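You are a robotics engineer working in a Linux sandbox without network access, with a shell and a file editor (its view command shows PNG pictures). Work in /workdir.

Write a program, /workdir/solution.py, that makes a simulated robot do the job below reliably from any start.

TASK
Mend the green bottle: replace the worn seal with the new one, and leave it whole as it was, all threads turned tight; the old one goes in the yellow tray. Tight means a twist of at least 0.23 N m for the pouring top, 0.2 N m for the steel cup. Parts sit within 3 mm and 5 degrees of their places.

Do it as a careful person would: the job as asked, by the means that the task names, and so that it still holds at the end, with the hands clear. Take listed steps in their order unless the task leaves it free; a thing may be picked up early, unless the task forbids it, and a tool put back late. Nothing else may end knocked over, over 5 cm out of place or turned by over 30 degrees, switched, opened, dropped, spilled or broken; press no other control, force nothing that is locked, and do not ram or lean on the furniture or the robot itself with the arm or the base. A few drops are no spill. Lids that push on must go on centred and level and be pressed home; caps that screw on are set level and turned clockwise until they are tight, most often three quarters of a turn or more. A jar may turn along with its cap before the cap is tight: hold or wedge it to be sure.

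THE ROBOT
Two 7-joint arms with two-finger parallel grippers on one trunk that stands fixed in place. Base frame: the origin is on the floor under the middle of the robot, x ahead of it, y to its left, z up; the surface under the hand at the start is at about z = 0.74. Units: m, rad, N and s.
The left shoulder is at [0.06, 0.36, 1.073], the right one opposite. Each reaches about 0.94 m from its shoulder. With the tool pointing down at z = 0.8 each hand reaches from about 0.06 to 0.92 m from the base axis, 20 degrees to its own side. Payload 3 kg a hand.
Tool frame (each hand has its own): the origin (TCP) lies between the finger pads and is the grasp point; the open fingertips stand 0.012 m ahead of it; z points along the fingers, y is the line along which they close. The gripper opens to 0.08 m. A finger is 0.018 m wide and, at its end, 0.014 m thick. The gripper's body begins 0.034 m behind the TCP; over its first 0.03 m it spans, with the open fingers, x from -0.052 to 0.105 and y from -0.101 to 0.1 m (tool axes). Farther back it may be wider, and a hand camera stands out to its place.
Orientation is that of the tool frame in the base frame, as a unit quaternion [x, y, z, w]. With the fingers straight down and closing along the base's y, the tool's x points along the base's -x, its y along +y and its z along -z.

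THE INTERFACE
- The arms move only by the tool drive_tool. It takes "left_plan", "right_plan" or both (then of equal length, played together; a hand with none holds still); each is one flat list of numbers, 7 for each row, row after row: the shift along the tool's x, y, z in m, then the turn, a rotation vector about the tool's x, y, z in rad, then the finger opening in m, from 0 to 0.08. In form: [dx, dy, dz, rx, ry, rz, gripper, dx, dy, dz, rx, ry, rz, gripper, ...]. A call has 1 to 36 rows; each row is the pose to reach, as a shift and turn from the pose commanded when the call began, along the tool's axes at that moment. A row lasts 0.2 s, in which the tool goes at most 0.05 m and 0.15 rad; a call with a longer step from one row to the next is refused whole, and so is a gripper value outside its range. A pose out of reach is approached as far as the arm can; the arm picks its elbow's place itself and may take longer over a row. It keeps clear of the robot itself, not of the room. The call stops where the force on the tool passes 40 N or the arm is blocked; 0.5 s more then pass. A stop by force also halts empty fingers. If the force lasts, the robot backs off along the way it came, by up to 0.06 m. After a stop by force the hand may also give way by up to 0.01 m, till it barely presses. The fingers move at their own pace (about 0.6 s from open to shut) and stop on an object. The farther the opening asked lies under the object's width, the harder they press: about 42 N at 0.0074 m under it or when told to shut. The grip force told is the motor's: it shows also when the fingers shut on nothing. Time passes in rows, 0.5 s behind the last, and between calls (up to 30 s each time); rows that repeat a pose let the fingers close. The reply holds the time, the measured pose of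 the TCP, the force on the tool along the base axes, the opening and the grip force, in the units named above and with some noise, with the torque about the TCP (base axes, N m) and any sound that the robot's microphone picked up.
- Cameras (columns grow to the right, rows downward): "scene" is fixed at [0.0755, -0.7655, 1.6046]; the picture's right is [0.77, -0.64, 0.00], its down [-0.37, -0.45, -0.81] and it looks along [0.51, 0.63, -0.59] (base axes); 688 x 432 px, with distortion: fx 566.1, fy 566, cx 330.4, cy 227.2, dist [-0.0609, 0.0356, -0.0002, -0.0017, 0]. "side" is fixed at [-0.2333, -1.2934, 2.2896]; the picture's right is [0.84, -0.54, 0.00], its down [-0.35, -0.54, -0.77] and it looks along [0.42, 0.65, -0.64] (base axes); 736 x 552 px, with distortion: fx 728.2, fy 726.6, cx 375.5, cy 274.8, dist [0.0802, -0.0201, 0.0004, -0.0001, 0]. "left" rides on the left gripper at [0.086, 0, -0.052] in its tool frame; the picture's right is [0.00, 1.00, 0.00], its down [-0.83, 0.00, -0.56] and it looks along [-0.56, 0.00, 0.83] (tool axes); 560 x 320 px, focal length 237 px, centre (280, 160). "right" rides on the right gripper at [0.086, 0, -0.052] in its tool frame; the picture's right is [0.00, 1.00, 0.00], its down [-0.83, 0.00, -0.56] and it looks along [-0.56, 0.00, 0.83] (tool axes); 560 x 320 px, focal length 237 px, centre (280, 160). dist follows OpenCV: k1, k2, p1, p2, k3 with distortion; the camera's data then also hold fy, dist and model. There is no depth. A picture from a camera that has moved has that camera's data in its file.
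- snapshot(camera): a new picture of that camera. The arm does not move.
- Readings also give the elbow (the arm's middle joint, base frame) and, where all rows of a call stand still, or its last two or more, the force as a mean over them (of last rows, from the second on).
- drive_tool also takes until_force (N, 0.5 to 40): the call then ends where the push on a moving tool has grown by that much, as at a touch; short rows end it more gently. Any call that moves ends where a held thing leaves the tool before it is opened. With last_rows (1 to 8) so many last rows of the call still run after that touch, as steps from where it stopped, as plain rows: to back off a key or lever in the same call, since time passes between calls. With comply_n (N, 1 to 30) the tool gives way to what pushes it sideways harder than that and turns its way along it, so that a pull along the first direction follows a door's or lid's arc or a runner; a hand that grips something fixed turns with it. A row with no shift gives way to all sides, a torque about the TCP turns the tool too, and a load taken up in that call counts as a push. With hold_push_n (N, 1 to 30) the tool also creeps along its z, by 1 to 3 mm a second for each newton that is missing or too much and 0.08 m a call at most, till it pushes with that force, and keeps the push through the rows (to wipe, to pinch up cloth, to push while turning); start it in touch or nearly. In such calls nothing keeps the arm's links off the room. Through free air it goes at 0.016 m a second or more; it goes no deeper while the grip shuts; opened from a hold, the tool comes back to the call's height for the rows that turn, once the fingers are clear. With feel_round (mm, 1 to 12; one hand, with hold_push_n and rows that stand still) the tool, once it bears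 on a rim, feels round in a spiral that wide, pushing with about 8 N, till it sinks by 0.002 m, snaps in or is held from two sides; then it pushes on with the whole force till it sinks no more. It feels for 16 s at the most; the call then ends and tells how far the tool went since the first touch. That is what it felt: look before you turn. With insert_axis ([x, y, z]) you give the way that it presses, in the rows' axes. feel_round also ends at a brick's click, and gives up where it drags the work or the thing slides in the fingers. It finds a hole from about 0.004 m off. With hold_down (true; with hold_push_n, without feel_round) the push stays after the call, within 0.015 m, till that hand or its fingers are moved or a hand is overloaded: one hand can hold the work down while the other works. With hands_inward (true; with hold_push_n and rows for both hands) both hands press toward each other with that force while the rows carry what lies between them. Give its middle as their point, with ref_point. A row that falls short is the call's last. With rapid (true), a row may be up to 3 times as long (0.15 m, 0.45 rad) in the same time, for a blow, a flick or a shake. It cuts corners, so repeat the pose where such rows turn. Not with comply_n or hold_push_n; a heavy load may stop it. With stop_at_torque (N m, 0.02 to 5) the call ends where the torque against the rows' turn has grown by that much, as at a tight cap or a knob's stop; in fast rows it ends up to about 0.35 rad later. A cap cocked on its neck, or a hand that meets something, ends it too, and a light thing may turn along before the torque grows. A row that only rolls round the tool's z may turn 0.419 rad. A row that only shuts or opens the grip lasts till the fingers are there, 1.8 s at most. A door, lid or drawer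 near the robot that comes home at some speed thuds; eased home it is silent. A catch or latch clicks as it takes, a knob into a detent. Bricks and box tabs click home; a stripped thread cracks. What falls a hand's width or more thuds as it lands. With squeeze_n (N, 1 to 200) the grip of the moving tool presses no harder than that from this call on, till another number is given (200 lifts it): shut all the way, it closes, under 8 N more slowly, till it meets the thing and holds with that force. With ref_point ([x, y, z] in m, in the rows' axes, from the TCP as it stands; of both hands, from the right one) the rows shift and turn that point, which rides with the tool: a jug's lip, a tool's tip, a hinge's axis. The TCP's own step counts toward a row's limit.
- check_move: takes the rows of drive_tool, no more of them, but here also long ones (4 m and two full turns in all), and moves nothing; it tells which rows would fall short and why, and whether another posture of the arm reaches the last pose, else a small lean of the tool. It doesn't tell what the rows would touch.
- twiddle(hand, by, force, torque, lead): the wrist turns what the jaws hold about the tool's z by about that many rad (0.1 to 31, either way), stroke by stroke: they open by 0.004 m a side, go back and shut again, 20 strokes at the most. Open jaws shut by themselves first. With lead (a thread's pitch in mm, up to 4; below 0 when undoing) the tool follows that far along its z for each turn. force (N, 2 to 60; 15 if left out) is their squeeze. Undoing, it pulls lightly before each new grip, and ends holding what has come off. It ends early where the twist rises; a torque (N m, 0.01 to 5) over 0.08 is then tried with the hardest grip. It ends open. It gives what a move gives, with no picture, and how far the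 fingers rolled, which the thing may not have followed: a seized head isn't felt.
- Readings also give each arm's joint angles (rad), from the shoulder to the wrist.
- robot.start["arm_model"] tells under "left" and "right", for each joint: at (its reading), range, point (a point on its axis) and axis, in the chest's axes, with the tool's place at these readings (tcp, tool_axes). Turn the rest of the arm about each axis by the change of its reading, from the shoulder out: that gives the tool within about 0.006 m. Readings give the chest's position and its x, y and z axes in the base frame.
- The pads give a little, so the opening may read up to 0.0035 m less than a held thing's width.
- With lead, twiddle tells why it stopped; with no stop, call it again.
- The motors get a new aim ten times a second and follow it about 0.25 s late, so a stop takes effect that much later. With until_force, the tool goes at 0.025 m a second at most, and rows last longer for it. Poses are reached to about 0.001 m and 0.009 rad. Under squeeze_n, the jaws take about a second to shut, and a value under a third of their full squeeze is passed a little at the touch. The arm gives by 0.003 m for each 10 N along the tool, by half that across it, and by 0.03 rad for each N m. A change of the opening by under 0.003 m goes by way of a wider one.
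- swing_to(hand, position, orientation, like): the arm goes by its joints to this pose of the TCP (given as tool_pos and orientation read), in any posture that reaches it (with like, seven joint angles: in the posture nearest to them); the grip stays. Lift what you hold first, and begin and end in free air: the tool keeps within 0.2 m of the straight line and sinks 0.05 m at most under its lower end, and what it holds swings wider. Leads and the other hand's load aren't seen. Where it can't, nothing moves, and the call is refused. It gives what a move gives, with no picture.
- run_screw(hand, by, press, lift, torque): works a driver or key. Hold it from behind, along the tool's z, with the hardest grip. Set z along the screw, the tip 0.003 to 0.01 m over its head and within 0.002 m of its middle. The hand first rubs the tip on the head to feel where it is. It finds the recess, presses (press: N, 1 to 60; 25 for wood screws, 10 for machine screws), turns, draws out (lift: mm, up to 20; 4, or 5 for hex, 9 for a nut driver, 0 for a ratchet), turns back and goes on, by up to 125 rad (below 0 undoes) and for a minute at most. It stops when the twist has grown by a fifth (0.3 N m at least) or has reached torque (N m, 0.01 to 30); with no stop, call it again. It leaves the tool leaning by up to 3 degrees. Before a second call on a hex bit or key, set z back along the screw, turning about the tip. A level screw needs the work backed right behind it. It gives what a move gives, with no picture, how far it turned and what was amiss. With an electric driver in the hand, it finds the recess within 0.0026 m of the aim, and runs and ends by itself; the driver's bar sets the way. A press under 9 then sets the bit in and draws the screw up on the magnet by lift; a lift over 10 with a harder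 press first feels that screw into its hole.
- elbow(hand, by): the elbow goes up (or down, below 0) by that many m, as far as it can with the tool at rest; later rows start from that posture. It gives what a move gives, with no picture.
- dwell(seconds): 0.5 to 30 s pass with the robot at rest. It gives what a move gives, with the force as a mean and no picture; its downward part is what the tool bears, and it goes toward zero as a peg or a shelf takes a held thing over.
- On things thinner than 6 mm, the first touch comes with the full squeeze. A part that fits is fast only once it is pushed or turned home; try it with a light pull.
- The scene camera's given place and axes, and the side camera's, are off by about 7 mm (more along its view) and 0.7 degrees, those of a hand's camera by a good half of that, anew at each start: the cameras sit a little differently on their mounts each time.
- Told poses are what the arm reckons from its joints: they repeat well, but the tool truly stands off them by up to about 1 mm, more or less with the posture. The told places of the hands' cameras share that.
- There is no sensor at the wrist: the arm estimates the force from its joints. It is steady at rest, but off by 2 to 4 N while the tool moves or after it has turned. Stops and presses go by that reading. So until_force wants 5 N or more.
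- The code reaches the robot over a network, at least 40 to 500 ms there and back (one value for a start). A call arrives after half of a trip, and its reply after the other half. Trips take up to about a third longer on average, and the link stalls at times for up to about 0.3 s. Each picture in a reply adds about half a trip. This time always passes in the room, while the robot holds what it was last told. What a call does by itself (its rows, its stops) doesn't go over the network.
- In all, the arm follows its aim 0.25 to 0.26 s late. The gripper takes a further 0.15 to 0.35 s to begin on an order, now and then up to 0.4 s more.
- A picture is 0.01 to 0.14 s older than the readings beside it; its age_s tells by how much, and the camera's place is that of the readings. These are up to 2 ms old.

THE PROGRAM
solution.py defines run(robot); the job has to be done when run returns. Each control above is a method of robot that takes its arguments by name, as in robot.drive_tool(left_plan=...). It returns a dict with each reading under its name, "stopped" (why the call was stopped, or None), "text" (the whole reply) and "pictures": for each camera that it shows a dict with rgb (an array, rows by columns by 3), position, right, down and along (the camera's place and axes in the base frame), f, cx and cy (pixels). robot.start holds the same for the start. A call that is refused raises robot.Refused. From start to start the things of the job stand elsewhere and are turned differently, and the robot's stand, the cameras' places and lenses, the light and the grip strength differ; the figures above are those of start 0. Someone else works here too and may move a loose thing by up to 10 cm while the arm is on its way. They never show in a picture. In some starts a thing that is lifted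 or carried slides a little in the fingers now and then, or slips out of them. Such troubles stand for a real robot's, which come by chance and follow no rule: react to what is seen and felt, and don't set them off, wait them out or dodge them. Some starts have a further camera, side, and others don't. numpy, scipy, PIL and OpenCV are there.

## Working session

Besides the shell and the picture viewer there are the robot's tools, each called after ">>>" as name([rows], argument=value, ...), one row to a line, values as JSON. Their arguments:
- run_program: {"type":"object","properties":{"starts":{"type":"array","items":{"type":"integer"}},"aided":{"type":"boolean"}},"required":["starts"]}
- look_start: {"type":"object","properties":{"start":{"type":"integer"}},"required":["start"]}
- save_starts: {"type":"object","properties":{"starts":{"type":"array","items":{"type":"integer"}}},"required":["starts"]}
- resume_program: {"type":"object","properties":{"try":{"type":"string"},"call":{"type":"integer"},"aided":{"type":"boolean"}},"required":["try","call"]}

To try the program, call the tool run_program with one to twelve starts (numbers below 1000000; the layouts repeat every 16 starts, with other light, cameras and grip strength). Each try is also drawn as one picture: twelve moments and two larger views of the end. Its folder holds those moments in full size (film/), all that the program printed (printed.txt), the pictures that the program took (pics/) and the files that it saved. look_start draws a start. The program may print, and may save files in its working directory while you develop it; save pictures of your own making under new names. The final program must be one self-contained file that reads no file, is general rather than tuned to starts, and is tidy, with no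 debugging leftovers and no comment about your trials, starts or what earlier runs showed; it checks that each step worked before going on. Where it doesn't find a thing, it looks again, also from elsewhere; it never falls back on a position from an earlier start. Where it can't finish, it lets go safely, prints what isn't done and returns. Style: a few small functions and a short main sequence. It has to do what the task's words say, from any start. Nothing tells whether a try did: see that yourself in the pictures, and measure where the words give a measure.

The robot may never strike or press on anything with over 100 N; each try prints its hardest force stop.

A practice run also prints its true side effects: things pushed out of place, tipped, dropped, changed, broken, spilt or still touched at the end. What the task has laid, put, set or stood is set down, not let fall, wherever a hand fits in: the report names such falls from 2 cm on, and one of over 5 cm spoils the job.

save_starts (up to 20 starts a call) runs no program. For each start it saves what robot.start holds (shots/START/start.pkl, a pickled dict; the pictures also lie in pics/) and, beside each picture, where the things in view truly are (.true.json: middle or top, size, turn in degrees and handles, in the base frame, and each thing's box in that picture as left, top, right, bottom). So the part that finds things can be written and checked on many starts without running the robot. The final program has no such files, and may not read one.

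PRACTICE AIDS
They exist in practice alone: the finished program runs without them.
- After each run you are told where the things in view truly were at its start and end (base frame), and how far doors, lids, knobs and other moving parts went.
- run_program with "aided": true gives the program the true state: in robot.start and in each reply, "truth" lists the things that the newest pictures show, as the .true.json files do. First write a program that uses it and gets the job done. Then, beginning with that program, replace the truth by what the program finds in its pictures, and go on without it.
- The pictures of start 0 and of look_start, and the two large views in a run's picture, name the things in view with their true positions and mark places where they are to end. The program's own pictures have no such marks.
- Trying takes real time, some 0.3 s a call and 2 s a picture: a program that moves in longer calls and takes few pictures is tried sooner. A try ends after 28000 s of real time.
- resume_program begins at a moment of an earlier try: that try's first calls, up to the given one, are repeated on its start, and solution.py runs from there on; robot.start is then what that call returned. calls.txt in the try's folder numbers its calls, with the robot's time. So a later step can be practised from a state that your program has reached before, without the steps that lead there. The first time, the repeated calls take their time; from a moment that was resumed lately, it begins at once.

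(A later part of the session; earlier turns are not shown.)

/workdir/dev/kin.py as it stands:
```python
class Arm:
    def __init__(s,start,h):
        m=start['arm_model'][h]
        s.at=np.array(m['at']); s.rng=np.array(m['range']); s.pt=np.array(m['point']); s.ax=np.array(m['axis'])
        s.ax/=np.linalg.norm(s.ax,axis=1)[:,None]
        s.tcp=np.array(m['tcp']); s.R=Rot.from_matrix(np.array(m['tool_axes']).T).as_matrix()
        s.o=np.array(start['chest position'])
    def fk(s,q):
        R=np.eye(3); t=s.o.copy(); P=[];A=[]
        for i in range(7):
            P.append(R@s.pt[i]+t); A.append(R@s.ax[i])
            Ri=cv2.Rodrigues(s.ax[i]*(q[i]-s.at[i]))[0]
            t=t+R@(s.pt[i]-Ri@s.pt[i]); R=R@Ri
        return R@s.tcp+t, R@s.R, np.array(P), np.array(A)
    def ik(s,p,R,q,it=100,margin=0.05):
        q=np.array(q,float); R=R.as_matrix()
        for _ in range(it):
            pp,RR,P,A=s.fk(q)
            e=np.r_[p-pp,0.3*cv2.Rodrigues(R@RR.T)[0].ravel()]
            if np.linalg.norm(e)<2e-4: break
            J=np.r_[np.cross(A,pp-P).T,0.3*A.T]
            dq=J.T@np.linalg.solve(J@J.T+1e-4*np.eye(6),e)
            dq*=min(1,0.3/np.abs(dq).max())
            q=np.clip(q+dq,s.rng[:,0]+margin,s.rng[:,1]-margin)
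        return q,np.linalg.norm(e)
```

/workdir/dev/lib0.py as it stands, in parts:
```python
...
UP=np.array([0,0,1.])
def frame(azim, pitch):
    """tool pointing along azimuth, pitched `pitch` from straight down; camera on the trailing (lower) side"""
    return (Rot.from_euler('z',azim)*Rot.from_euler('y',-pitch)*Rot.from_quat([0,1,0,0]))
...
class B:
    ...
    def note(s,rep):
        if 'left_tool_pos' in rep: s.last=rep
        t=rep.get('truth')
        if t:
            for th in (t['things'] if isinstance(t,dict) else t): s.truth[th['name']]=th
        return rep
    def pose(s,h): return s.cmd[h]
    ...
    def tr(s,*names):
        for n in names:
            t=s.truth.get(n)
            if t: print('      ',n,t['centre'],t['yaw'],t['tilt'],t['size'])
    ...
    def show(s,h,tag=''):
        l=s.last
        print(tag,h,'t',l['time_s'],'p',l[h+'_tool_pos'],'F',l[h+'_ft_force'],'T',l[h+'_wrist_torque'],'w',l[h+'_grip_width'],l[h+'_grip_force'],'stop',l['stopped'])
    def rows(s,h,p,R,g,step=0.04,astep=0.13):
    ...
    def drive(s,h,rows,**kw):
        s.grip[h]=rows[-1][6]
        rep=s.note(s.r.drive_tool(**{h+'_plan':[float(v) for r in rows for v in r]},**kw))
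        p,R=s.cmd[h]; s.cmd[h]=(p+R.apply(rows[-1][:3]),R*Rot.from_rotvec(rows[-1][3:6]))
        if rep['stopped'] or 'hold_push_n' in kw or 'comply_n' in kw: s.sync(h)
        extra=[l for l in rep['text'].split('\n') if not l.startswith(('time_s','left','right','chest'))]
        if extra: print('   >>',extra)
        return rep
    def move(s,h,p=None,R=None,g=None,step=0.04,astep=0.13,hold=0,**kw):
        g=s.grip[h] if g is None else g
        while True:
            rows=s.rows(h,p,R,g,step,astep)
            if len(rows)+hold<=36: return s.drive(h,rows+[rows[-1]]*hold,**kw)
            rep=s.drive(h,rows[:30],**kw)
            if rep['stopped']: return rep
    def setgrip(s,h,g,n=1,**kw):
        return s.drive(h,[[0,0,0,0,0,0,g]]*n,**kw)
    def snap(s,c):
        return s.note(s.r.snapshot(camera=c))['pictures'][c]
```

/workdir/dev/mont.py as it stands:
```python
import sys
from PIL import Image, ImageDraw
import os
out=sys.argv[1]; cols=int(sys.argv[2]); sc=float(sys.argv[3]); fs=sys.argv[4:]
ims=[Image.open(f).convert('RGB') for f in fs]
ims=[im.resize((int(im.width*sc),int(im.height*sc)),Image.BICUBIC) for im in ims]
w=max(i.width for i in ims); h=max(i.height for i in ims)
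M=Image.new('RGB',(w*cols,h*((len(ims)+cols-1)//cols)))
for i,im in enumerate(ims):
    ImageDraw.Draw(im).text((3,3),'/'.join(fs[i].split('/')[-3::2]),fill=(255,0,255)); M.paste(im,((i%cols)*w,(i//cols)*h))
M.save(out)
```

>>> resume_program(try="005_start0", call=79, aided=true)

```text
start 0: the program ran to its end; ended at 235 s after 76 calls; force stops 0; side effects: tea flask is still touched; flask top is still touched; picture: runs/006_start0/film.png
truly, at the start (base frame, m): vacuum bottle middle [0.599, 0.133, 0.808], turned -84.0 degrees; new seal middle [0.695, -0.121, 0.75], turned -10.0 degrees; steel cup middle [0.599, 0.133, 0.881], turned -84.0 degrees; scrap tray top [0.724, 0.284, 0.744], turned -94.0 degrees; seal card middle [0.643, -0.109, 0.743], turned -79.0 degrees
truly, at the end (base frame, m): vacuum bottle middle [0.598, 0.133, 0.809], turned -85.0 degrees; new seal middle [0.695, -0.121, 0.75], turned -10.0 degrees; pouring top middle [0.599, 0.133, 0.927], turned 5.0 degrees; steel cup middle [0.45, -0.15, 0.765], turned -169.0 degrees; worn seal middle [0.599, 0.133, 0.86], turned -85.0 degrees; scrap tray top [0.724, 0.284, 0.744], turned -94.0 degrees; yellow tray middle [0.724, 0.284, 0.751], turned -94.0 degrees; seal card middle [0.643, -0.109, 0.743], turned -79.0 degrees; leaflet middle [0.897, -0.024, 0.873], turned -86.0 degrees
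, 0.06, 0.137]
turned right t 181.4 p [0.5981, 0.1328, 0.8866] F [-0.6, 1.2, -0.8] T [0.05, 0.82, 0.04] w 0.051 41.7 stop None
pull right t 182.6 p [0.5986, 0.133, 0.8885] F [-1.0, 1.0, -8.5] T [0.05, 0.66, 0.03] w 0.051 42.0 stop None
       pouring top [0.599, 0.133, 0.885] -85.0 0 [0.052, 0.052, 0.03]
       vacuum bottle [0.599, 0.133, 0.81] -85.0 0 [0.06, 0.06, 0.137]
turned right t 190.8 p [0.5978, 0.1326, 0.8859] F [-0.3, 1.8, -1.0] T [0.23, 0.92, 0.15] w 0.051 42.0 stop None
pull right t 192.0 p [0.5983, 0.1332, 0.8881] F [-0.1, -0.3, -9.7] T [0.27, 0.84, 0.17] w 0.051 42.2 stop None
       pouring top [0.599, 0.133, 0.886] 5.0 0 [0.052, 0.052, 0.03]
       vacuum bottle [0.599, 0.133, 0.811] -85.0 0 [0.06, 0.06, 0.137]
turned right t 200.5 p [0.5982, 0.1326, 0.886] F [-1.0, 1.7, -0.8] T [0.25, 0.51, 0.05] w 0.051 41.4 stop None
pull right t 201.7 p [0.5986, 0.1329, 0.8881] F [0.1, 1.6, -9.3] T [0.22, 0.48, -0.02] w 0.051 42.2 stop None
       pouring top [0.599, 0.133, 0.887] 95.0 0 [0.052, 0.052, 0.03]
       vacuum bottle [0.599, 0.132, 0.811] -85.0 0 [0.06, 0.06, 0.137]
turned right t 210.1 p [0.5983, 0.1331, 0.8865] F [-1.9, 0.1, -0.1] T [0.13, 0.65, 0.28] w 0.051 41.4 stop None
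pull right t 211.3 p [0.5986, 0.1328, 0.8882] F [-1.4, 1.0, -8.8] T [0.1, 0.55, 0.14] w 0.051 41.6 stop None
       pouring top [0.599, 0.133, 0.887] -175.0 0 [0.052, 0.052, 0.03]
       vacuum bottle [0.599, 0.133, 0.81] -85.0 0 [0.06, 0.06, 0.137]
turned right t 219.4 p [0.598, 0.133, 0.8861] F [-0.6, 0.6, 0.0] T [-0.02, 0.67, 0.14] w 0.051 42.0 stop None
pull right t 220.7 p [0.5986, 0.1327, 0.8881] F [-0.4, 0.9, -8.3] T [0.02, 0.6, 0.19] w 0.051 41.8 stop None
       pouring top [0.599, 0.133, 0.888] -85.0 0 [0.052, 0.052, 0.03]
       vacuum bottle [0.599, 0.132, 0.811] -85.0 0 [0.06, 0.06, 0.137]
turned right t 230.6 p [0.5986, 0.133, 0.8866] F [-1.0, 1.8, -2.1] T [0.19, 0.5, 0.18] w 0.051 42.0 stop None
pull right t 231.8 p [0.5985, 0.1328, 0.8915] F [-0.8, 2.4, -1.9] T [0.17, 0.57, -0.02] w 0.051 41.7 stop None
       pouring top [0.599, 0.133, 0.893] 5.0 0 [0.052, 0.052, 0.03]
       vacuum bottle [0.598, 0.133, 0.809] -85.0 0 [0.06, 0.06, 0.137]
free?
 right t 234.5 p [0.5988, 0.1327, 0.9255] F [-0.6, 0.0, -0.2] T [0.01, 0.06, -0.06] w 0.051 42.0 stop None
       worn seal [0.599, 0.133, 0.86] -85.0 0 [0.052, 0.052, 0.01]
       vacuum bottle [0.598, 0.133, 0.809] -85.0 0 [0.06, 0.06, 0.137]
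       pouring top [0.599, 0.133, 0.927] 5.0 0 [0.052, 0.052, 0.03]
```

```bash
cd /workdir; cat runs/006_start0/printed.txt | cut -c1-150 | head -22; tail -2 runs/006_start0/calls.txt; ls runs/006_start0/pics/*.png | wc -l; python3 dev/mont.py /tmp/m.png 3 0.9 $(ls runs/006_start0/pics/*.png | tail -9)
```

```text
   >> ["stopped in row 6 (right hand): the force on the tool changed by as much as was asked; the commanded pose now lies on the row's line, as far al
down right t 124.3 p [0.4503, -0.1497, 0.7669] F [-0.9, -0.7, -0.5] T [0.21, -0.14, 0.02] w 0.0585 41.8 stop stopped in row 6 (right hand): the force 
       steel cup [0.45, -0.15, 0.766] -169.0 0 [0.06, 0.06, 0.051]
       steel cup [0.45, -0.15, 0.765] -169.0 0 [0.06, 0.06, 0.051]
[0.57, 0.31, 0.06] [-0.29, 0.25, 0.21]
[0.5, 0.4, 0.16] [-0.34, 0.24, 0.19]
[0.22, 0.62, 0.21] [-0.25, 0.05, 0.16]
[0.31, 0.61, 0.06] [-0.24, 0.11, 0.29]
turned right t 151.9 p [0.5984, 0.1329, 0.8866] F [-0.2, 2.7, -2.4] T [-0.01, 0.59, -0.05] w 0.0507 42.0 stop None
pull right t 153.2 p [0.5983, 0.1328, 0.8885] F [0.9, 3.0, -9.9] T [-0.02, 0.43, -0.01] w 0.0507 42.4 stop None
       pouring top [0.599, 0.133, 0.883] 5.0 0 [0.052, 0.052, 0.03]
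       vacuum bottle [0.599, 0.132, 0.811] -85.0 0 [0.06, 0.06, 0.137]
turned right t 161.7 p [0.5985, 0.1331, 0.8861] F [-1.7, 1.6, -0.7] T [-0.14, 0.51, 0.21] w 0.0504 41.6 stop None
pull right t 162.9 p [0.5984, 0.1326, 0.8882] F [0.0, 1.3, -9.4] T [-0.09, 0.48, 0.19] w 0.0504 41.5 stop None
       pouring top [0.599, 0.132, 0.884] 95.0 0 [0.052, 0.052, 0.03]
       vacuum bottle [0.599, 0.132, 0.811] -85.0 0 [0.06, 0.06, 0.137]
turned right t 171.5 p [0.5981, 0.1333, 0.8861] F [-1.0, -0.4, -0.4] T [0.22, 0.59, -0.02] w 0.0507 42.2 stop None
pull right t 172.8 p [0.5986, 0.1329, 0.8879] F [0.4, 0.7, -9.0] T [0.26, 0.63, -0.03] w 0.0507 42.1 stop None
       pouring top [0.599, 0.133, 0.884] -175.0 0 [0.052, 0.052, 0.03]
       vacuum bottle [0.599, 0.132, 0.811] -85.0 0 [0.06, 0.06, 0.137]
turned right t 181.4 p [0.5981, 0.1328, 0.8866] F [-0.6, 1.2, -0.8] T [0.05, 0.82, 0.04] w 0.051 41.7 stop None
pull right t 182.6 p [0.5986, 0.133, 0.8885] F [-1.0, 1.0, -8.5] T [0.05, 0.66, 0.03] w 0.051 42.0 stop None
154 234.6 s snapshot
155 234.9 s snapshot
10
```

View /tmp/m.png

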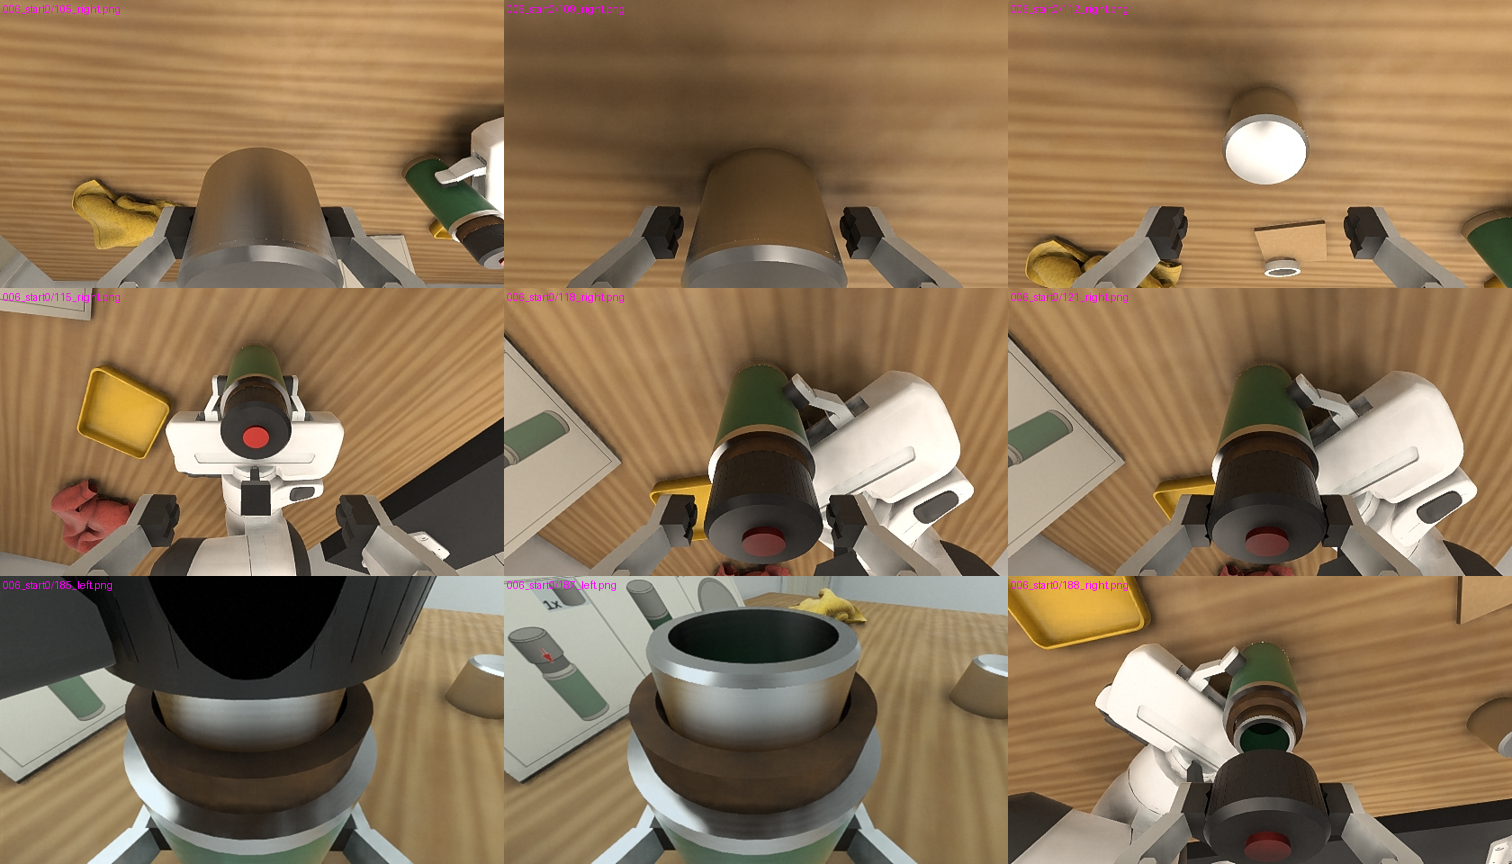

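```bash
cd /workdir/dev; cat > e6.py <<'E'
def run(robot):
    b=B(robot); r='right'
    c=np.array([0.599,0.133,0]); D=lambda a:frame(math.radians(a),0)
    b.move(r,c+0.96*UP,D(165))
    b.move(r,[0.42,-0.05,0.96],D(0)); b.snap(r)
    b.move(r,[0.42,-0.05,0.760],D(0))
    b.move(r,[0.42,-0.05,0.745],step=0.003,until_force=6); b.show(r,'down'); b.tr('pouring top')
    b.setgrip(r,0.08)
    b.move(r,[0.42,-0.05,0.83]); b.snap(r); b.tr('pouring top')
    b.move(r,[0.42,-0.05,0.97]);b.move(r,c+0.93*UP,D(120)); b.snap(r)
    b.move(r,c+0.869*UP,D(120),g=0.066,step=0.01); b.show(r); b.snap(r); b.snap('left')
    b.setgrip(r,0.0,squeeze_n=15); b.show(r); b.snap('left')
    b.move(r,c+0.91*UP,step=0.005,until_force=10); b.show(r); b.snap(r); b.snap('left'); b.tr('worn seal')
    b.move(r,c+0.96*UP)
    b.move(r,[0.40,-0.25,0.96],D(0)); b.snap(r); b.tr('worn seal')
    b.move(r,[0.40,-0.25,0.760],D(0))
    b.move(r,[0.40,-0.25,0.745],step=0.003,until_force=6); b.show(r,'down'); b.tr('worn seal')
    b.setgrip(r,0.08)
    b.move(r,[0.40,-0.25,0.83]); b.snap(r); b.tr('worn seal')
    b.move(r,[0.40,-0.25,0.9])
    b.move(r,[0.695,-0.121,0.9],D(0)); b.snap(r)
    b.move(r,[0.695,-0.121,0.80],D(0)); b.snap(r); b.tr('new seal')
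E
cat lib0.py kin.py e6.py > ../solution.py
```

```text
(no output)
```

>>> resume_program(try="006_start0", call=153, aided=true)

```text
start 0: the program ran to its end; ended at 276 s after 32 calls; force stops 0; side effects: tea flask is still touched; picture: runs/007_start0/film.png
truly, at the start (base frame, m): vacuum bottle middle [0.599, 0.133, 0.808], turned -84.0 degrees; new seal middle [0.695, -0.121, 0.75], turned -10.0 degrees; steel cup middle [0.599, 0.133, 0.881], turned -84.0 degrees; scrap tray top [0.724, 0.284, 0.744], turned -94.0 degrees; seal card middle [0.643, -0.109, 0.743], turned -79.0 degrees
truly, at the end (base frame, m): vacuum bottle middle [0.598, 0.133, 0.809], turned -85.0 degrees; new seal middle [0.695, -0.121, 0.75], turned -10.0 degrees; pouring top middle [0.422, -0.053, 0.755], turned -160.0 degrees; steel cup middle [0.45, -0.15, 0.765], turned -169.0 degrees; worn seal middle [0.4, -0.25, 0.745], turned 150.0 degrees; seal card middle [0.643, -0.109, 0.743], turned -79.0 degrees; yellow tray middle [0.724, 0.284, 0.751], turned -94.0 degrees; leaflet middle [0.897, -0.024, 0.873], turned -86.0 degrees; yellow baby t-shirt middle [0.723, -0.38, 0.763], its own corners (two of the hem, then the upper outer ends) [[0.779, -0.428, 0.775], [0.627, -0.43, 0.742], [0.709, -0.284, 0.741], [0.798, -0.411, 0.767]], the middle of its top edge [0.789, -0.425, 0.742], 25% lying open
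   >> ["stopped in row 3 (right hand): the force on the tool changed by as much as was asked; the commanded pose now lies on the row's line, as far along as the tool got"]
down right t 243.8 p [0.4206, -0.0496, 0.7565] F [-1.6, 0.7, -0.4] T [-0.1, -0.18, -0.16] w 0.051 42.0 stop stopped in row 3 (right hand): the force on the tool changed by as much as was asked; the commanded pose now lies on the row's line, as far along as the tool got
       pouring top [0.421, -0.05, 0.758] -159.0 0 [0.052, 0.052, 0.03]
       pouring top [0.422, -0.053, 0.755] -160.0 0 [0.052, 0.052, 0.03]
 right t 254.2 p [0.5997, 0.1316, 0.869] F [-3.2, 1.1, -1.3] T [0.07, -0.17, 0.05] w 0.0658 0.2 stop None
 right t 256.6 p [0.5997, 0.1317, 0.8695] F [-3.3, 0.8, -1.2] T [0.16, -0.21, 0.0] w 0.052 12.1 stop None
 right t 259.3 p [0.5997, 0.1318, 0.9108] F [3.0, 0.0, 0.0] T [-0.06, 0.49, -0.32] w 0.052 11.7 stop None
       worn seal [0.599, 0.133, 0.902] -85.0 0 [0.052, 0.052, 0.01]
       worn seal [0.4, -0.251, 0.95] 150.0 1 [0.052, 0.052, 0.01]
   >> ["stopped in row 4 (right hand): the force on the tool changed by as much as was asked; the commanded pose now lies on the row's line, as far along as the tool got"]
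down right t 268.4 p [0.399, -0.2501, 0.7536] F [-0.4, -0.1, -1.3] T [0.03, -0.04, -0.1] w 0.0515 12.7 stop stopped in row 4 (right hand): the force on the tool changed by as much as was asked; the commanded pose now lies on the row's line, as far along as the tool got
       worn seal [0.4, -0.25, 0.745] 150.0 0 [0.052, 0.052, 0.01]
       worn seal [0.4, -0.25, 0.745] 150.0 0 [0.052, 0.052, 0.01]
       new seal [0.695, -0.121, 0.75] -10.0 12 [0.052, 0.052, 0.01]
```

```bash
cd /workdir; tail -2 runs/007_start0/calls.txt; ls runs/007_start0/pics/*.png | wc -l; python3 dev/mont.py /tmp/m.png 3 0.8 $(ls runs/007_start0/pics/*.png | tail -12)
```

```text
184 276.1 s drive_tool
185 276.2 s snapshot
12
```

View /tmp/m.png

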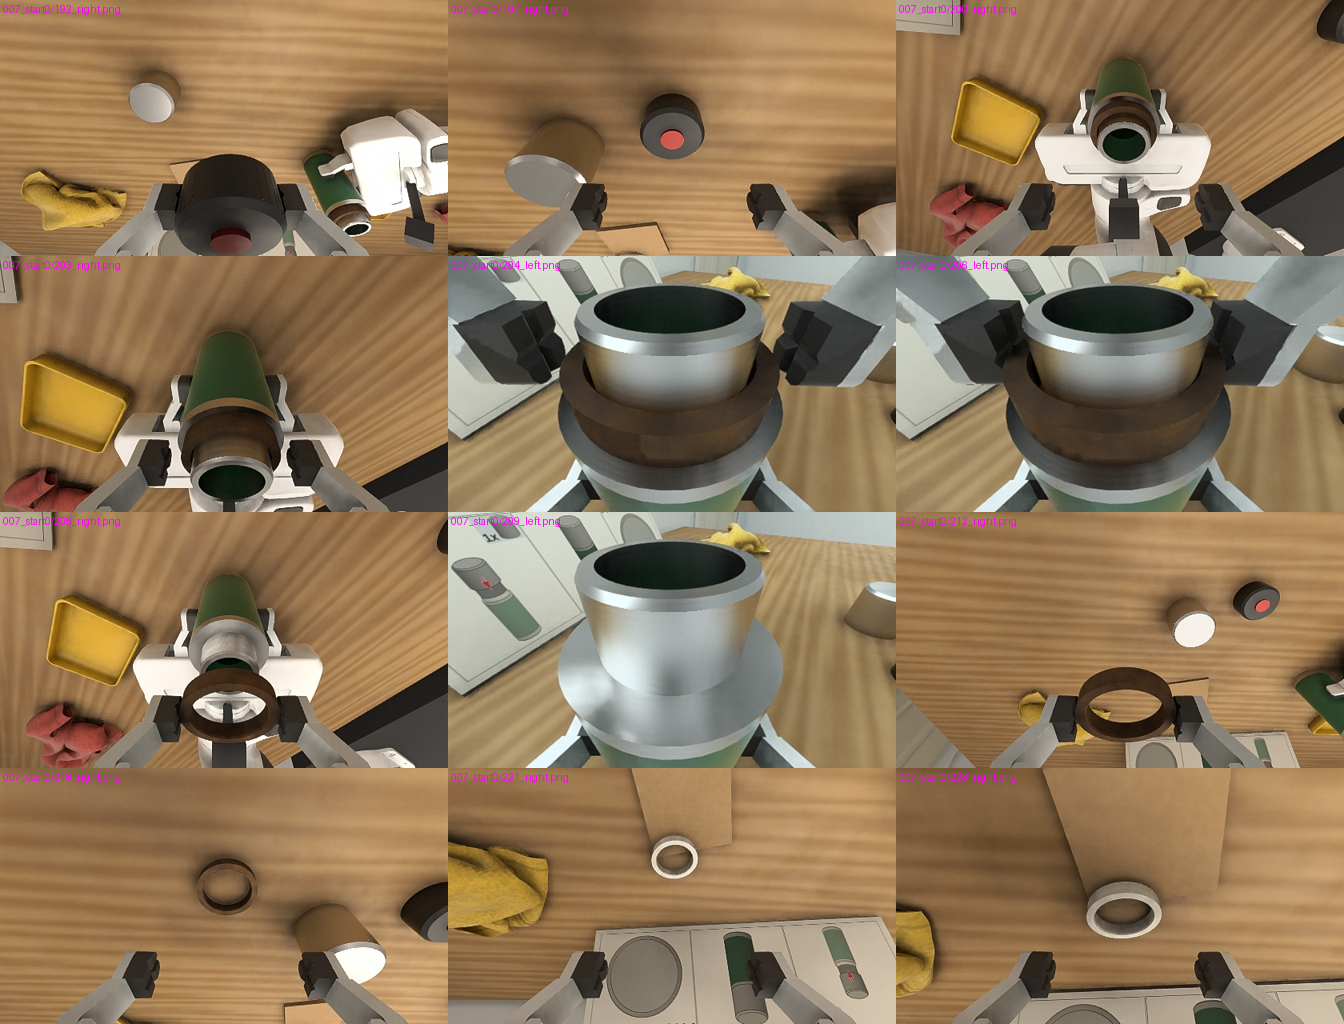

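```bash
cd /workdir/dev; sed -i "s/print('   >>',extra)/print('   >>',[e[:110] for e in extra])/; s/'stop',l\['stopped'\])/'STOP' if l['stopped'] else '')/" lib0.py; cat > e7.py <<'E'
def run(robot):
    b=B(robot); r='right'
    c=np.array([0.599,0.133,0]); D=lambda a:frame(math.radians(a),0)
    b.move(r,[0.695,-0.121,0.77],D(0),g=0.07)
    b.move(r,[0.695,-0.121,0.75],step=0.003,until_force=6); b.show(r); b.snap(r)
    b.move(r,b.pose(r)[0]+0.001*UP)
    b.setgrip(r,0.0,squeeze_n=15); b.show(r); b.tr('new seal'); b.snap(r)
    b.move(r,[0.695,-0.121,0.85]); b.show(r);b.tr('new seal'); b.snap(r)
    b.move(r,[0.66,-0.05,0.96]);
    b.move(r,c+0.95*UP,D(120)); b.snap(r); b.tr('new seal')
    b.move(r,c+0.90*UP,D(120)); b.show(r); b.snap(r); b.snap('left'); b.tr('new seal')
    b.move(r,c+0.865*UP,step=0.003,until_force=6); b.show(r); b.snap(r); b.snap('left'); b.tr('new seal')
    b.setgrip(r,0.07); b.tr('new seal')
    b.move(r,c+0.93*UP); b.snap(r); b.snap('left'); b.tr('new seal')
    b.move(r,c+0.97*UP)
    b.move(r,[0.422,-0.053,0.97],D(0))
    b.move(r,[0.422,-0.053,0.76],D(0))
    b.setgrip(r,0.0,squeeze_n=200); b.show(r); b.tr('pouring top')
    b.move(r,[0.422,-0.053,0.97]); b.snap(r)
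    b.move(r,c+0.97*UP,D(165)); b.move(r,c+0.905*UP); b.show(r); b.snap(r); b.snap('left'); b.tr('pouring top')
    b.move(r,c+0.88*UP,step=0.002,until_force=6); b.show(r); b.snap('left'); b.tr('pouring top')
E
cat lib0.py kin.py e7.py > ../solution.py
```

```text
(no output)
```

>>> resume_program(try="007_start0", call=184, aided=true)

```text
start 0: the program ran to its end; ended at 319 s after 33 calls; force stops 0; side effects: tea flask is still touched; flask top is still touched; picture: runs/008_start0/film.png
truly, at the start (base frame, m): vacuum bottle middle [0.599, 0.133, 0.808], turned -84.0 degrees; new seal middle [0.695, -0.121, 0.75], turned -10.0 degrees; steel cup middle [0.599, 0.133, 0.881], turned -84.0 degrees; scrap tray top [0.724, 0.284, 0.744], turned -94.0 degrees; seal card middle [0.643, -0.109, 0.743], turned -79.0 degrees
truly, at the end (base frame, m): vacuum bottle middle [0.598, 0.132, 0.809], turned -85.0 degrees; new seal middle [0.598, 0.132, 0.86], turned 109.0 degrees; pouring top middle [0.598, 0.133, 0.886], turned -1.0 degrees; steel cup middle [0.45, -0.15, 0.765], turned -169.0 degrees; worn seal middle [0.4, -0.25, 0.745], turned 155.0 degrees; scrap tray top [0.724, 0.284, 0.744], turned -94.0 degrees; yellow tray middle [0.724, 0.284, 0.751], turned -94.0 degrees; seal card middle [0.642, -0.11, 0.743], turned -79.0 degrees; leaflet middle [0.897, -0.024, 0.873], turned -86.0 degrees
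   >> ['stopped in row 7 (right hand): the force on the tool changed by as much as was asked; the commanded pose now l']
 right t 279.7 p [0.6951, -0.1218, 0.7524] F [0.7, -0.3, -0.1] T [0.16, 0.01, 0.13] w 0.0702 0.0 STOP
 right t 283.2 p [0.695, -0.1218, 0.7536] F [0.3, -1.1, -0.5] T [0.2, 0.03, 0.14] w 0.0515 12.6 
       new seal [0.694, -0.122, 0.75] -10.0 12 [0.052, 0.052, 0.01]
 right t 284.9 p [0.6941, -0.1206, 0.8499] F [-0.6, -0.5, -0.8] T [0.26, -0.07, 0.19] w 0.0515 13.0 
       new seal [0.693, -0.121, 0.847] -10.0 12 [0.052, 0.052, 0.01]
       new seal [0.598, 0.133, 0.946] 110.0 12 [0.052, 0.052, 0.01]
 right t 291.9 p [0.5981, 0.1329, 0.8989] F [-1.0, 2.2, 0.7] T [-0.01, 0.2, 0.18] w 0.0515 12.2 
       new seal [0.598, 0.133, 0.896] 110.0 12 [0.052, 0.052, 0.01]
   >> ['stopped in row 11 (right hand): the force on the tool changed by as much as was asked; the commanded pose now ']
 right t 295.1 p [0.5979, 0.1337, 0.875] F [-1.3, -1.1, 0.0] T [0.21, -0.02, 0.09] w 0.0515 12.7 STOP
       new seal [0.598, 0.133, 0.872] 110.0 12 [0.052, 0.052, 0.01]
       new seal [0.598, 0.133, 0.872] 110.0 12 [0.052, 0.052, 0.01]
       new seal [0.598, 0.133, 0.872] 110.0 11 [0.052, 0.052, 0.01]
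 right t 306.7 p [0.4214, -0.0525, 0.7596] F [1.1, -2.8, 0.1] T [0.34, -0.41, -0.02] w 0.0504 41.6 
       pouring top [0.422, -0.053, 0.755] -160.0 0 [0.052, 0.052, 0.03]
 right t 315.4 p [0.5991, 0.1327, 0.9054] F [0.5, -0.6, -1.0] T [0.23, 0.09, -0.05] w 0.0502 41.3 
       pouring top [0.597, 0.133, 0.901] -1.0 0 [0.052, 0.052, 0.03]
   >> ['stopped in row 10 (right hand): the force on the tool changed by as much as was asked; the commanded pose now ']
 right t 318.6 p [0.5996, 0.1324, 0.8905] F [0.7, 0.3, 1.3] T [-0.06, -0.07, 0.21] w 0.0502 41.4 STOP
       pouring top [0.598, 0.133, 0.886] -1.0 0 [0.052, 0.052, 0.03]
```

```bash
cd /workdir; tail -2 runs/008_start0/calls.txt; ls runs/008_start0/pics/*.png | wc -l; python3 dev/mont.py /tmp/m.png 3 0.8 $(ls runs/008_start0/pics/*.png | tail -14 | sed -n '1p;3p;5,14p')
```

```text
216 318.6 s drive_tool
217 318.7 s snapshot
14
```

View /tmp/m.png

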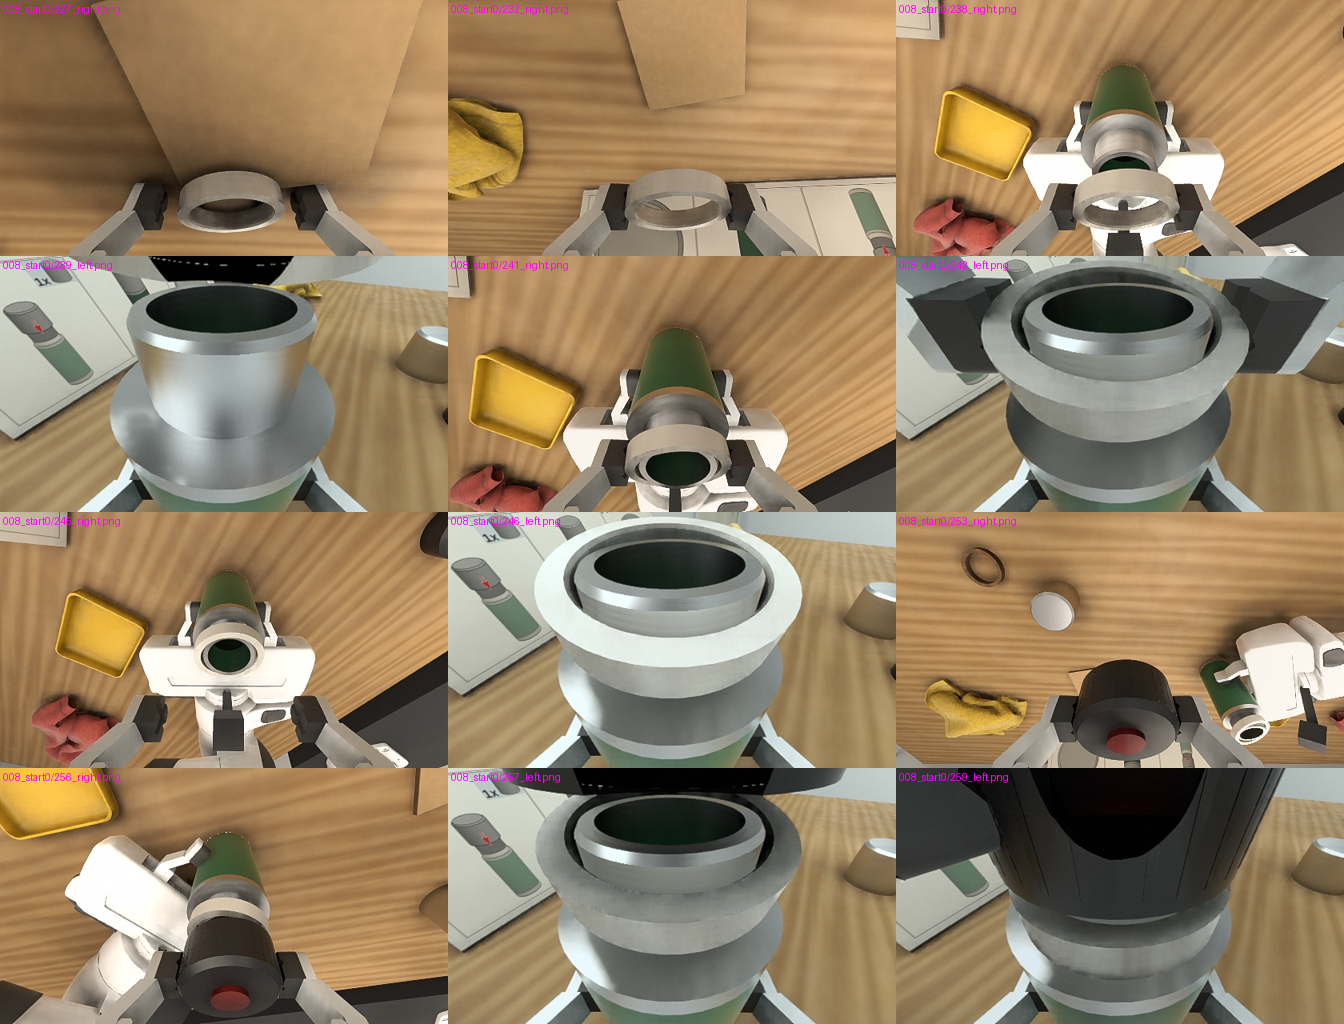

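```bash
cd /workdir/dev; cat > e8.py <<'E'
def avg(b,n=6):
    T=[]
    for k in range(n):
        rep=b.note(b.r.dwell(seconds=0.5)); T.append([rep['right_wrist_torque'][2],rep['left_wrist_torque'][2]])
    return np.mean(T,0).round(2),np.std(T,0).round(2)
def run(robot):
    b=B(robot); r='right'
    c=np.array([0.5990,0.1326,0]); D=lambda a:frame(math.radians(a),0)
    z=0.8895
    for i in range(10):
        b.move(r,c+(z-0.0008)*UP,D(165))
        z-=0.00075
        rep=b.move(r,c+(z-0.0008)*UP,D(75),astep=0.1,stop_at_torque=0.15); b.show(r,'turned'); b.tr('pouring top','vacuum bottle'); print(avg(b))
        if rep['stopped']: print(rep['stopped']); break
        b.setgrip(r,0.064)
        b.move(r,c+z*UP,D(165),astep=0.4)
        b.setgrip(r,0.0)
    b.snap('left')
    for i in range(8):
        b.drive(r,[[0,0,0,0,0,0.03*k,0] for k in (1,2,2)]); b.tr('pouring top','vacuum bottle'); print(avg(b))
E
cat lib0.py kin.py e8.py > ../solution.py
```

```text
(no output)
```

>>> resume_program(try="008_start0", call=216, aided=true)

```text
start 0: the program ran to its end; ended at 395 s after 65 calls; force stops 0; side effects: tea flask is still touched; flask seal is still touched; picture: runs/009_start0/film.png
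truly, at the start (base frame, m): vacuum bottle middle [0.599, 0.133, 0.808], turned -84.0 degrees; new seal middle [0.695, -0.121, 0.75], turned -10.0 degrees; steel cup middle [0.599, 0.133, 0.881], turned -84.0 degrees; scrap tray top [0.724, 0.284, 0.744], turned -94.0 degrees; seal card middle [0.643, -0.109, 0.743], turned -79.0 degrees
truly, at the end (base frame, m): vacuum bottle middle [0.608, 0.15, 0.813], turned -89.0 degrees; new seal middle [0.613, 0.164, 0.873], turned 136.0 degrees; pouring top middle [0.462, -0.067, 0.755], turned 84.0 degrees; steel cup middle [0.449, -0.152, 0.765], turned -170.0 degrees; worn seal middle [0.4, -0.25, 0.745], turned 155.0 degrees; scrap tray top [0.724, 0.284, 0.744], turned -94.0 degrees; yellow tray middle [0.724, 0.284, 0.751], turned -94.0 degrees; seal card middle [0.642, -0.11, 0.743], turned -79.0 degrees; leaflet middle [0.897, -0.024, 0.873], turned -86.0 degrees; red baby t-shirt middle [0.723, 0.567, 0.76], its own corners (two of the hem, then the upper outer ends) [[0.679, 0.588, 0.741], [0.711, 0.584, 0.742], [0.661, 0.597, 0.743], [0.754, 0.513, 0.741]], the middle of its top edge [0.731, 0.636, 0.742], 28% lying open
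   >> ['stopped in row 4 (right hand): the torque grew by the amount asked; the commanded pose is now the measured one']
turned right t 321.9 p [0.5915, 0.1316, 0.8912] F [-7.3, -3.2, 3.3] T [-0.1, 0.09, 0.12] w 0.0 27.2 STOP
       pouring top [0.462, -0.067, 0.755] 84.0 180 [0.052, 0.052, 0.03]
       vacuum bottle [0.609, 0.15, 0.813] -88.0 11 [0.06, 0.06, 0.137]
(array([0.2 , 0.42]), array([0.01, 0.  ]))
stopped in row 4 (right hand): the torque grew by the amount asked; the commanded pose is now the measured one
       pouring top [0.462, -0.067, 0.755] 84.0 180 [0.052, 0.052, 0.03]
       vacuum bottle [0.609, 0.149, 0.813] -88.0 12 [0.06, 0.06, 0.137]
(array([0.21, 0.37]), array([0.01, 0.01]))
       pouring top [0.462, -0.067, 0.755] 84.0 180 [0.052, 0.052, 0.03]
       vacuum bottle [0.609, 0.149, 0.813] -88.0 12 [0.06, 0.06, 0.137]
(array([0.14, 0.41]), array([0.01, 0.02]))
       pouring top [0.462, -0.067, 0.755] 84.0 180 [0.052, 0.052, 0.03]
       vacuum bottle [0.609, 0.149, 0.813] -89.0 12 [0.06, 0.06, 0.137]
(array([0.14, 0.4 ]), array([0.01, 0.01]))
       pouring top [0.462, -0.067, 0.755] 84.0 180 [0.052, 0.052, 0.03]
       vacuum bottle [0.609, 0.15, 0.813] -89.0 12 [0.06, 0.06, 0.137]
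(array([0.06, 0.36]), array([0.  , 0.01]))
       pouring top [0.462, -0.067, 0.755] 84.0 180 [0.052, 0.052, 0.03]
       vacuum bottle [0.609, 0.15, 0.813] -89.0 12 [0.06, 0.06, 0.137]
(array([0.1 , 0.38]), array([0.  , 0.01]))
       pouring top [0.462, -0.067, 0.755] 84.0 180 [0.052, 0.052, 0.03]
       vacuum bottle [0.608, 0.149, 0.813] -89.0 12 [0.06, 0.06, 0.137]
(array([0.13, 0.41]), array([0.01, 0.01]))
       pouring top [0.462, -0.067, 0.755] 84.0 180 [0.052, 0.052, 0.03]
       vacuum bottle [0.609, 0.15, 0.813] -89.0 12 [0.06, 0.06, 0.137]
(array([0.16, 0.34]), array([0.01, 0.01]))
       pouring top [0.462, -0.067, 0.755] 84.0 180 [0.052, 0.052, 0.03]
       vacuum bottle [0.609, 0.15, 0.813] -89.0 13 [0.06, 0.06, 0.137]
(array([0.14, 0.39]), array([0.01, 0.01]))
```

```bash
cd /workdir; cat runs/009_start0/printed.txt | cut -c1-250 | sed 's/\[0.0[56].*//' | head -30
```

```text
   >> ['stopped in row 4 (right hand): the torque grew by the amount asked; the commanded pose is now the measured one']
turned right t 321.9 p [0.5915, 0.1316, 0.8912] F [-7.3, -3.2, 3.3] T [-0.1, 0.09, 0.12] w 0.0 27.2 STOP
       pouring top [0.462, -0.067, 0.755] 84.0 180 
       vacuum bottle [0.609, 0.15, 0.813] -88.0 11 
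(array([0.2 , 0.42]), array([0.01, 0.  ]))
stopped in row 4 (right hand): the torque grew by the amount asked; the commanded pose is now the measured one
       pouring top [0.462, -0.067, 0.755] 84.0 180 
       vacuum bottle [0.609, 0.149, 0.813] -88.0 12 
(array([0.21, 0.37]), array([0.01, 0.01]))
       pouring top [0.462, -0.067, 0.755] 84.0 180 
       vacuum bottle [0.609, 0.149, 0.813] -88.0 12 
(array([0.14, 0.41]), array([0.01, 0.02]))
       pouring top [0.462, -0.067, 0.755] 84.0 180 
       vacuum bottle [0.609, 0.149, 0.813] -89.0 12 
(array([0.14, 0.4 ]), array([0.01, 0.01]))
       pouring top [0.462, -0.067, 0.755] 84.0 180 
       vacuum bottle [0.609, 0.15, 0.813] -89.0 12 
(array(
       pouring top [0.462, -0.067, 0.755] 84.0 180 
       vacuum bottle [0.609, 0.15, 0.813] -89.0 12 
(array([0.1 , 0.38]), array([0.  , 0.01]))
       pouring top [0.462, -0.067, 0.755] 84.0 180 
       vacuum bottle [0.608, 0.149, 0.813] -89.0 12 
(array([0.13, 0.41]), array([0.01, 0.01]))
       pouring top [0.462, -0.067, 0.755] 84.0 180 
       vacuum bottle [0.609, 0.15, 0.813] -89.0 12 
(array([0.16, 0.34]), array([0.01, 0.01]))
       pouring top [0.462, -0.067, 0.755] 84.0 180 
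       vacuum bottle [0.609, 0.15, 0.813] -89.0 13 
(array([0.14, 0.39]), array([0.01, 0.01]))
```

```bash
cd /workdir; sed -n 210,222p runs/009_start0/calls.txt; ls runs/009_start0/film runs/009_start0/pics
```

```text
210 308.6 s drive_tool
211 308.7 s snapshot
212 311.8 s drive_tool
213 312.8 s drive_tool
214 313.0 s snapshot
215 313.2 s snapshot
216 316.5 s drive_tool
217 319.8 s drive_tool
218 321.9 s drive_tool
219 323.0 s dwell
220 324.2 s dwell
221 325.3 s dwell
222 326.4 s dwell
runs/009_start0/film:
00_275s.png
01_290s.png
02_290s.png
03_307s.png
04_323s.png
05_323s.png
06_341s.png
07_341s.png
08_360s.png
09_379s.png
10_379s.png
11_395s.png

runs/009_start0/pics:
270_left.json
270_left.png
```

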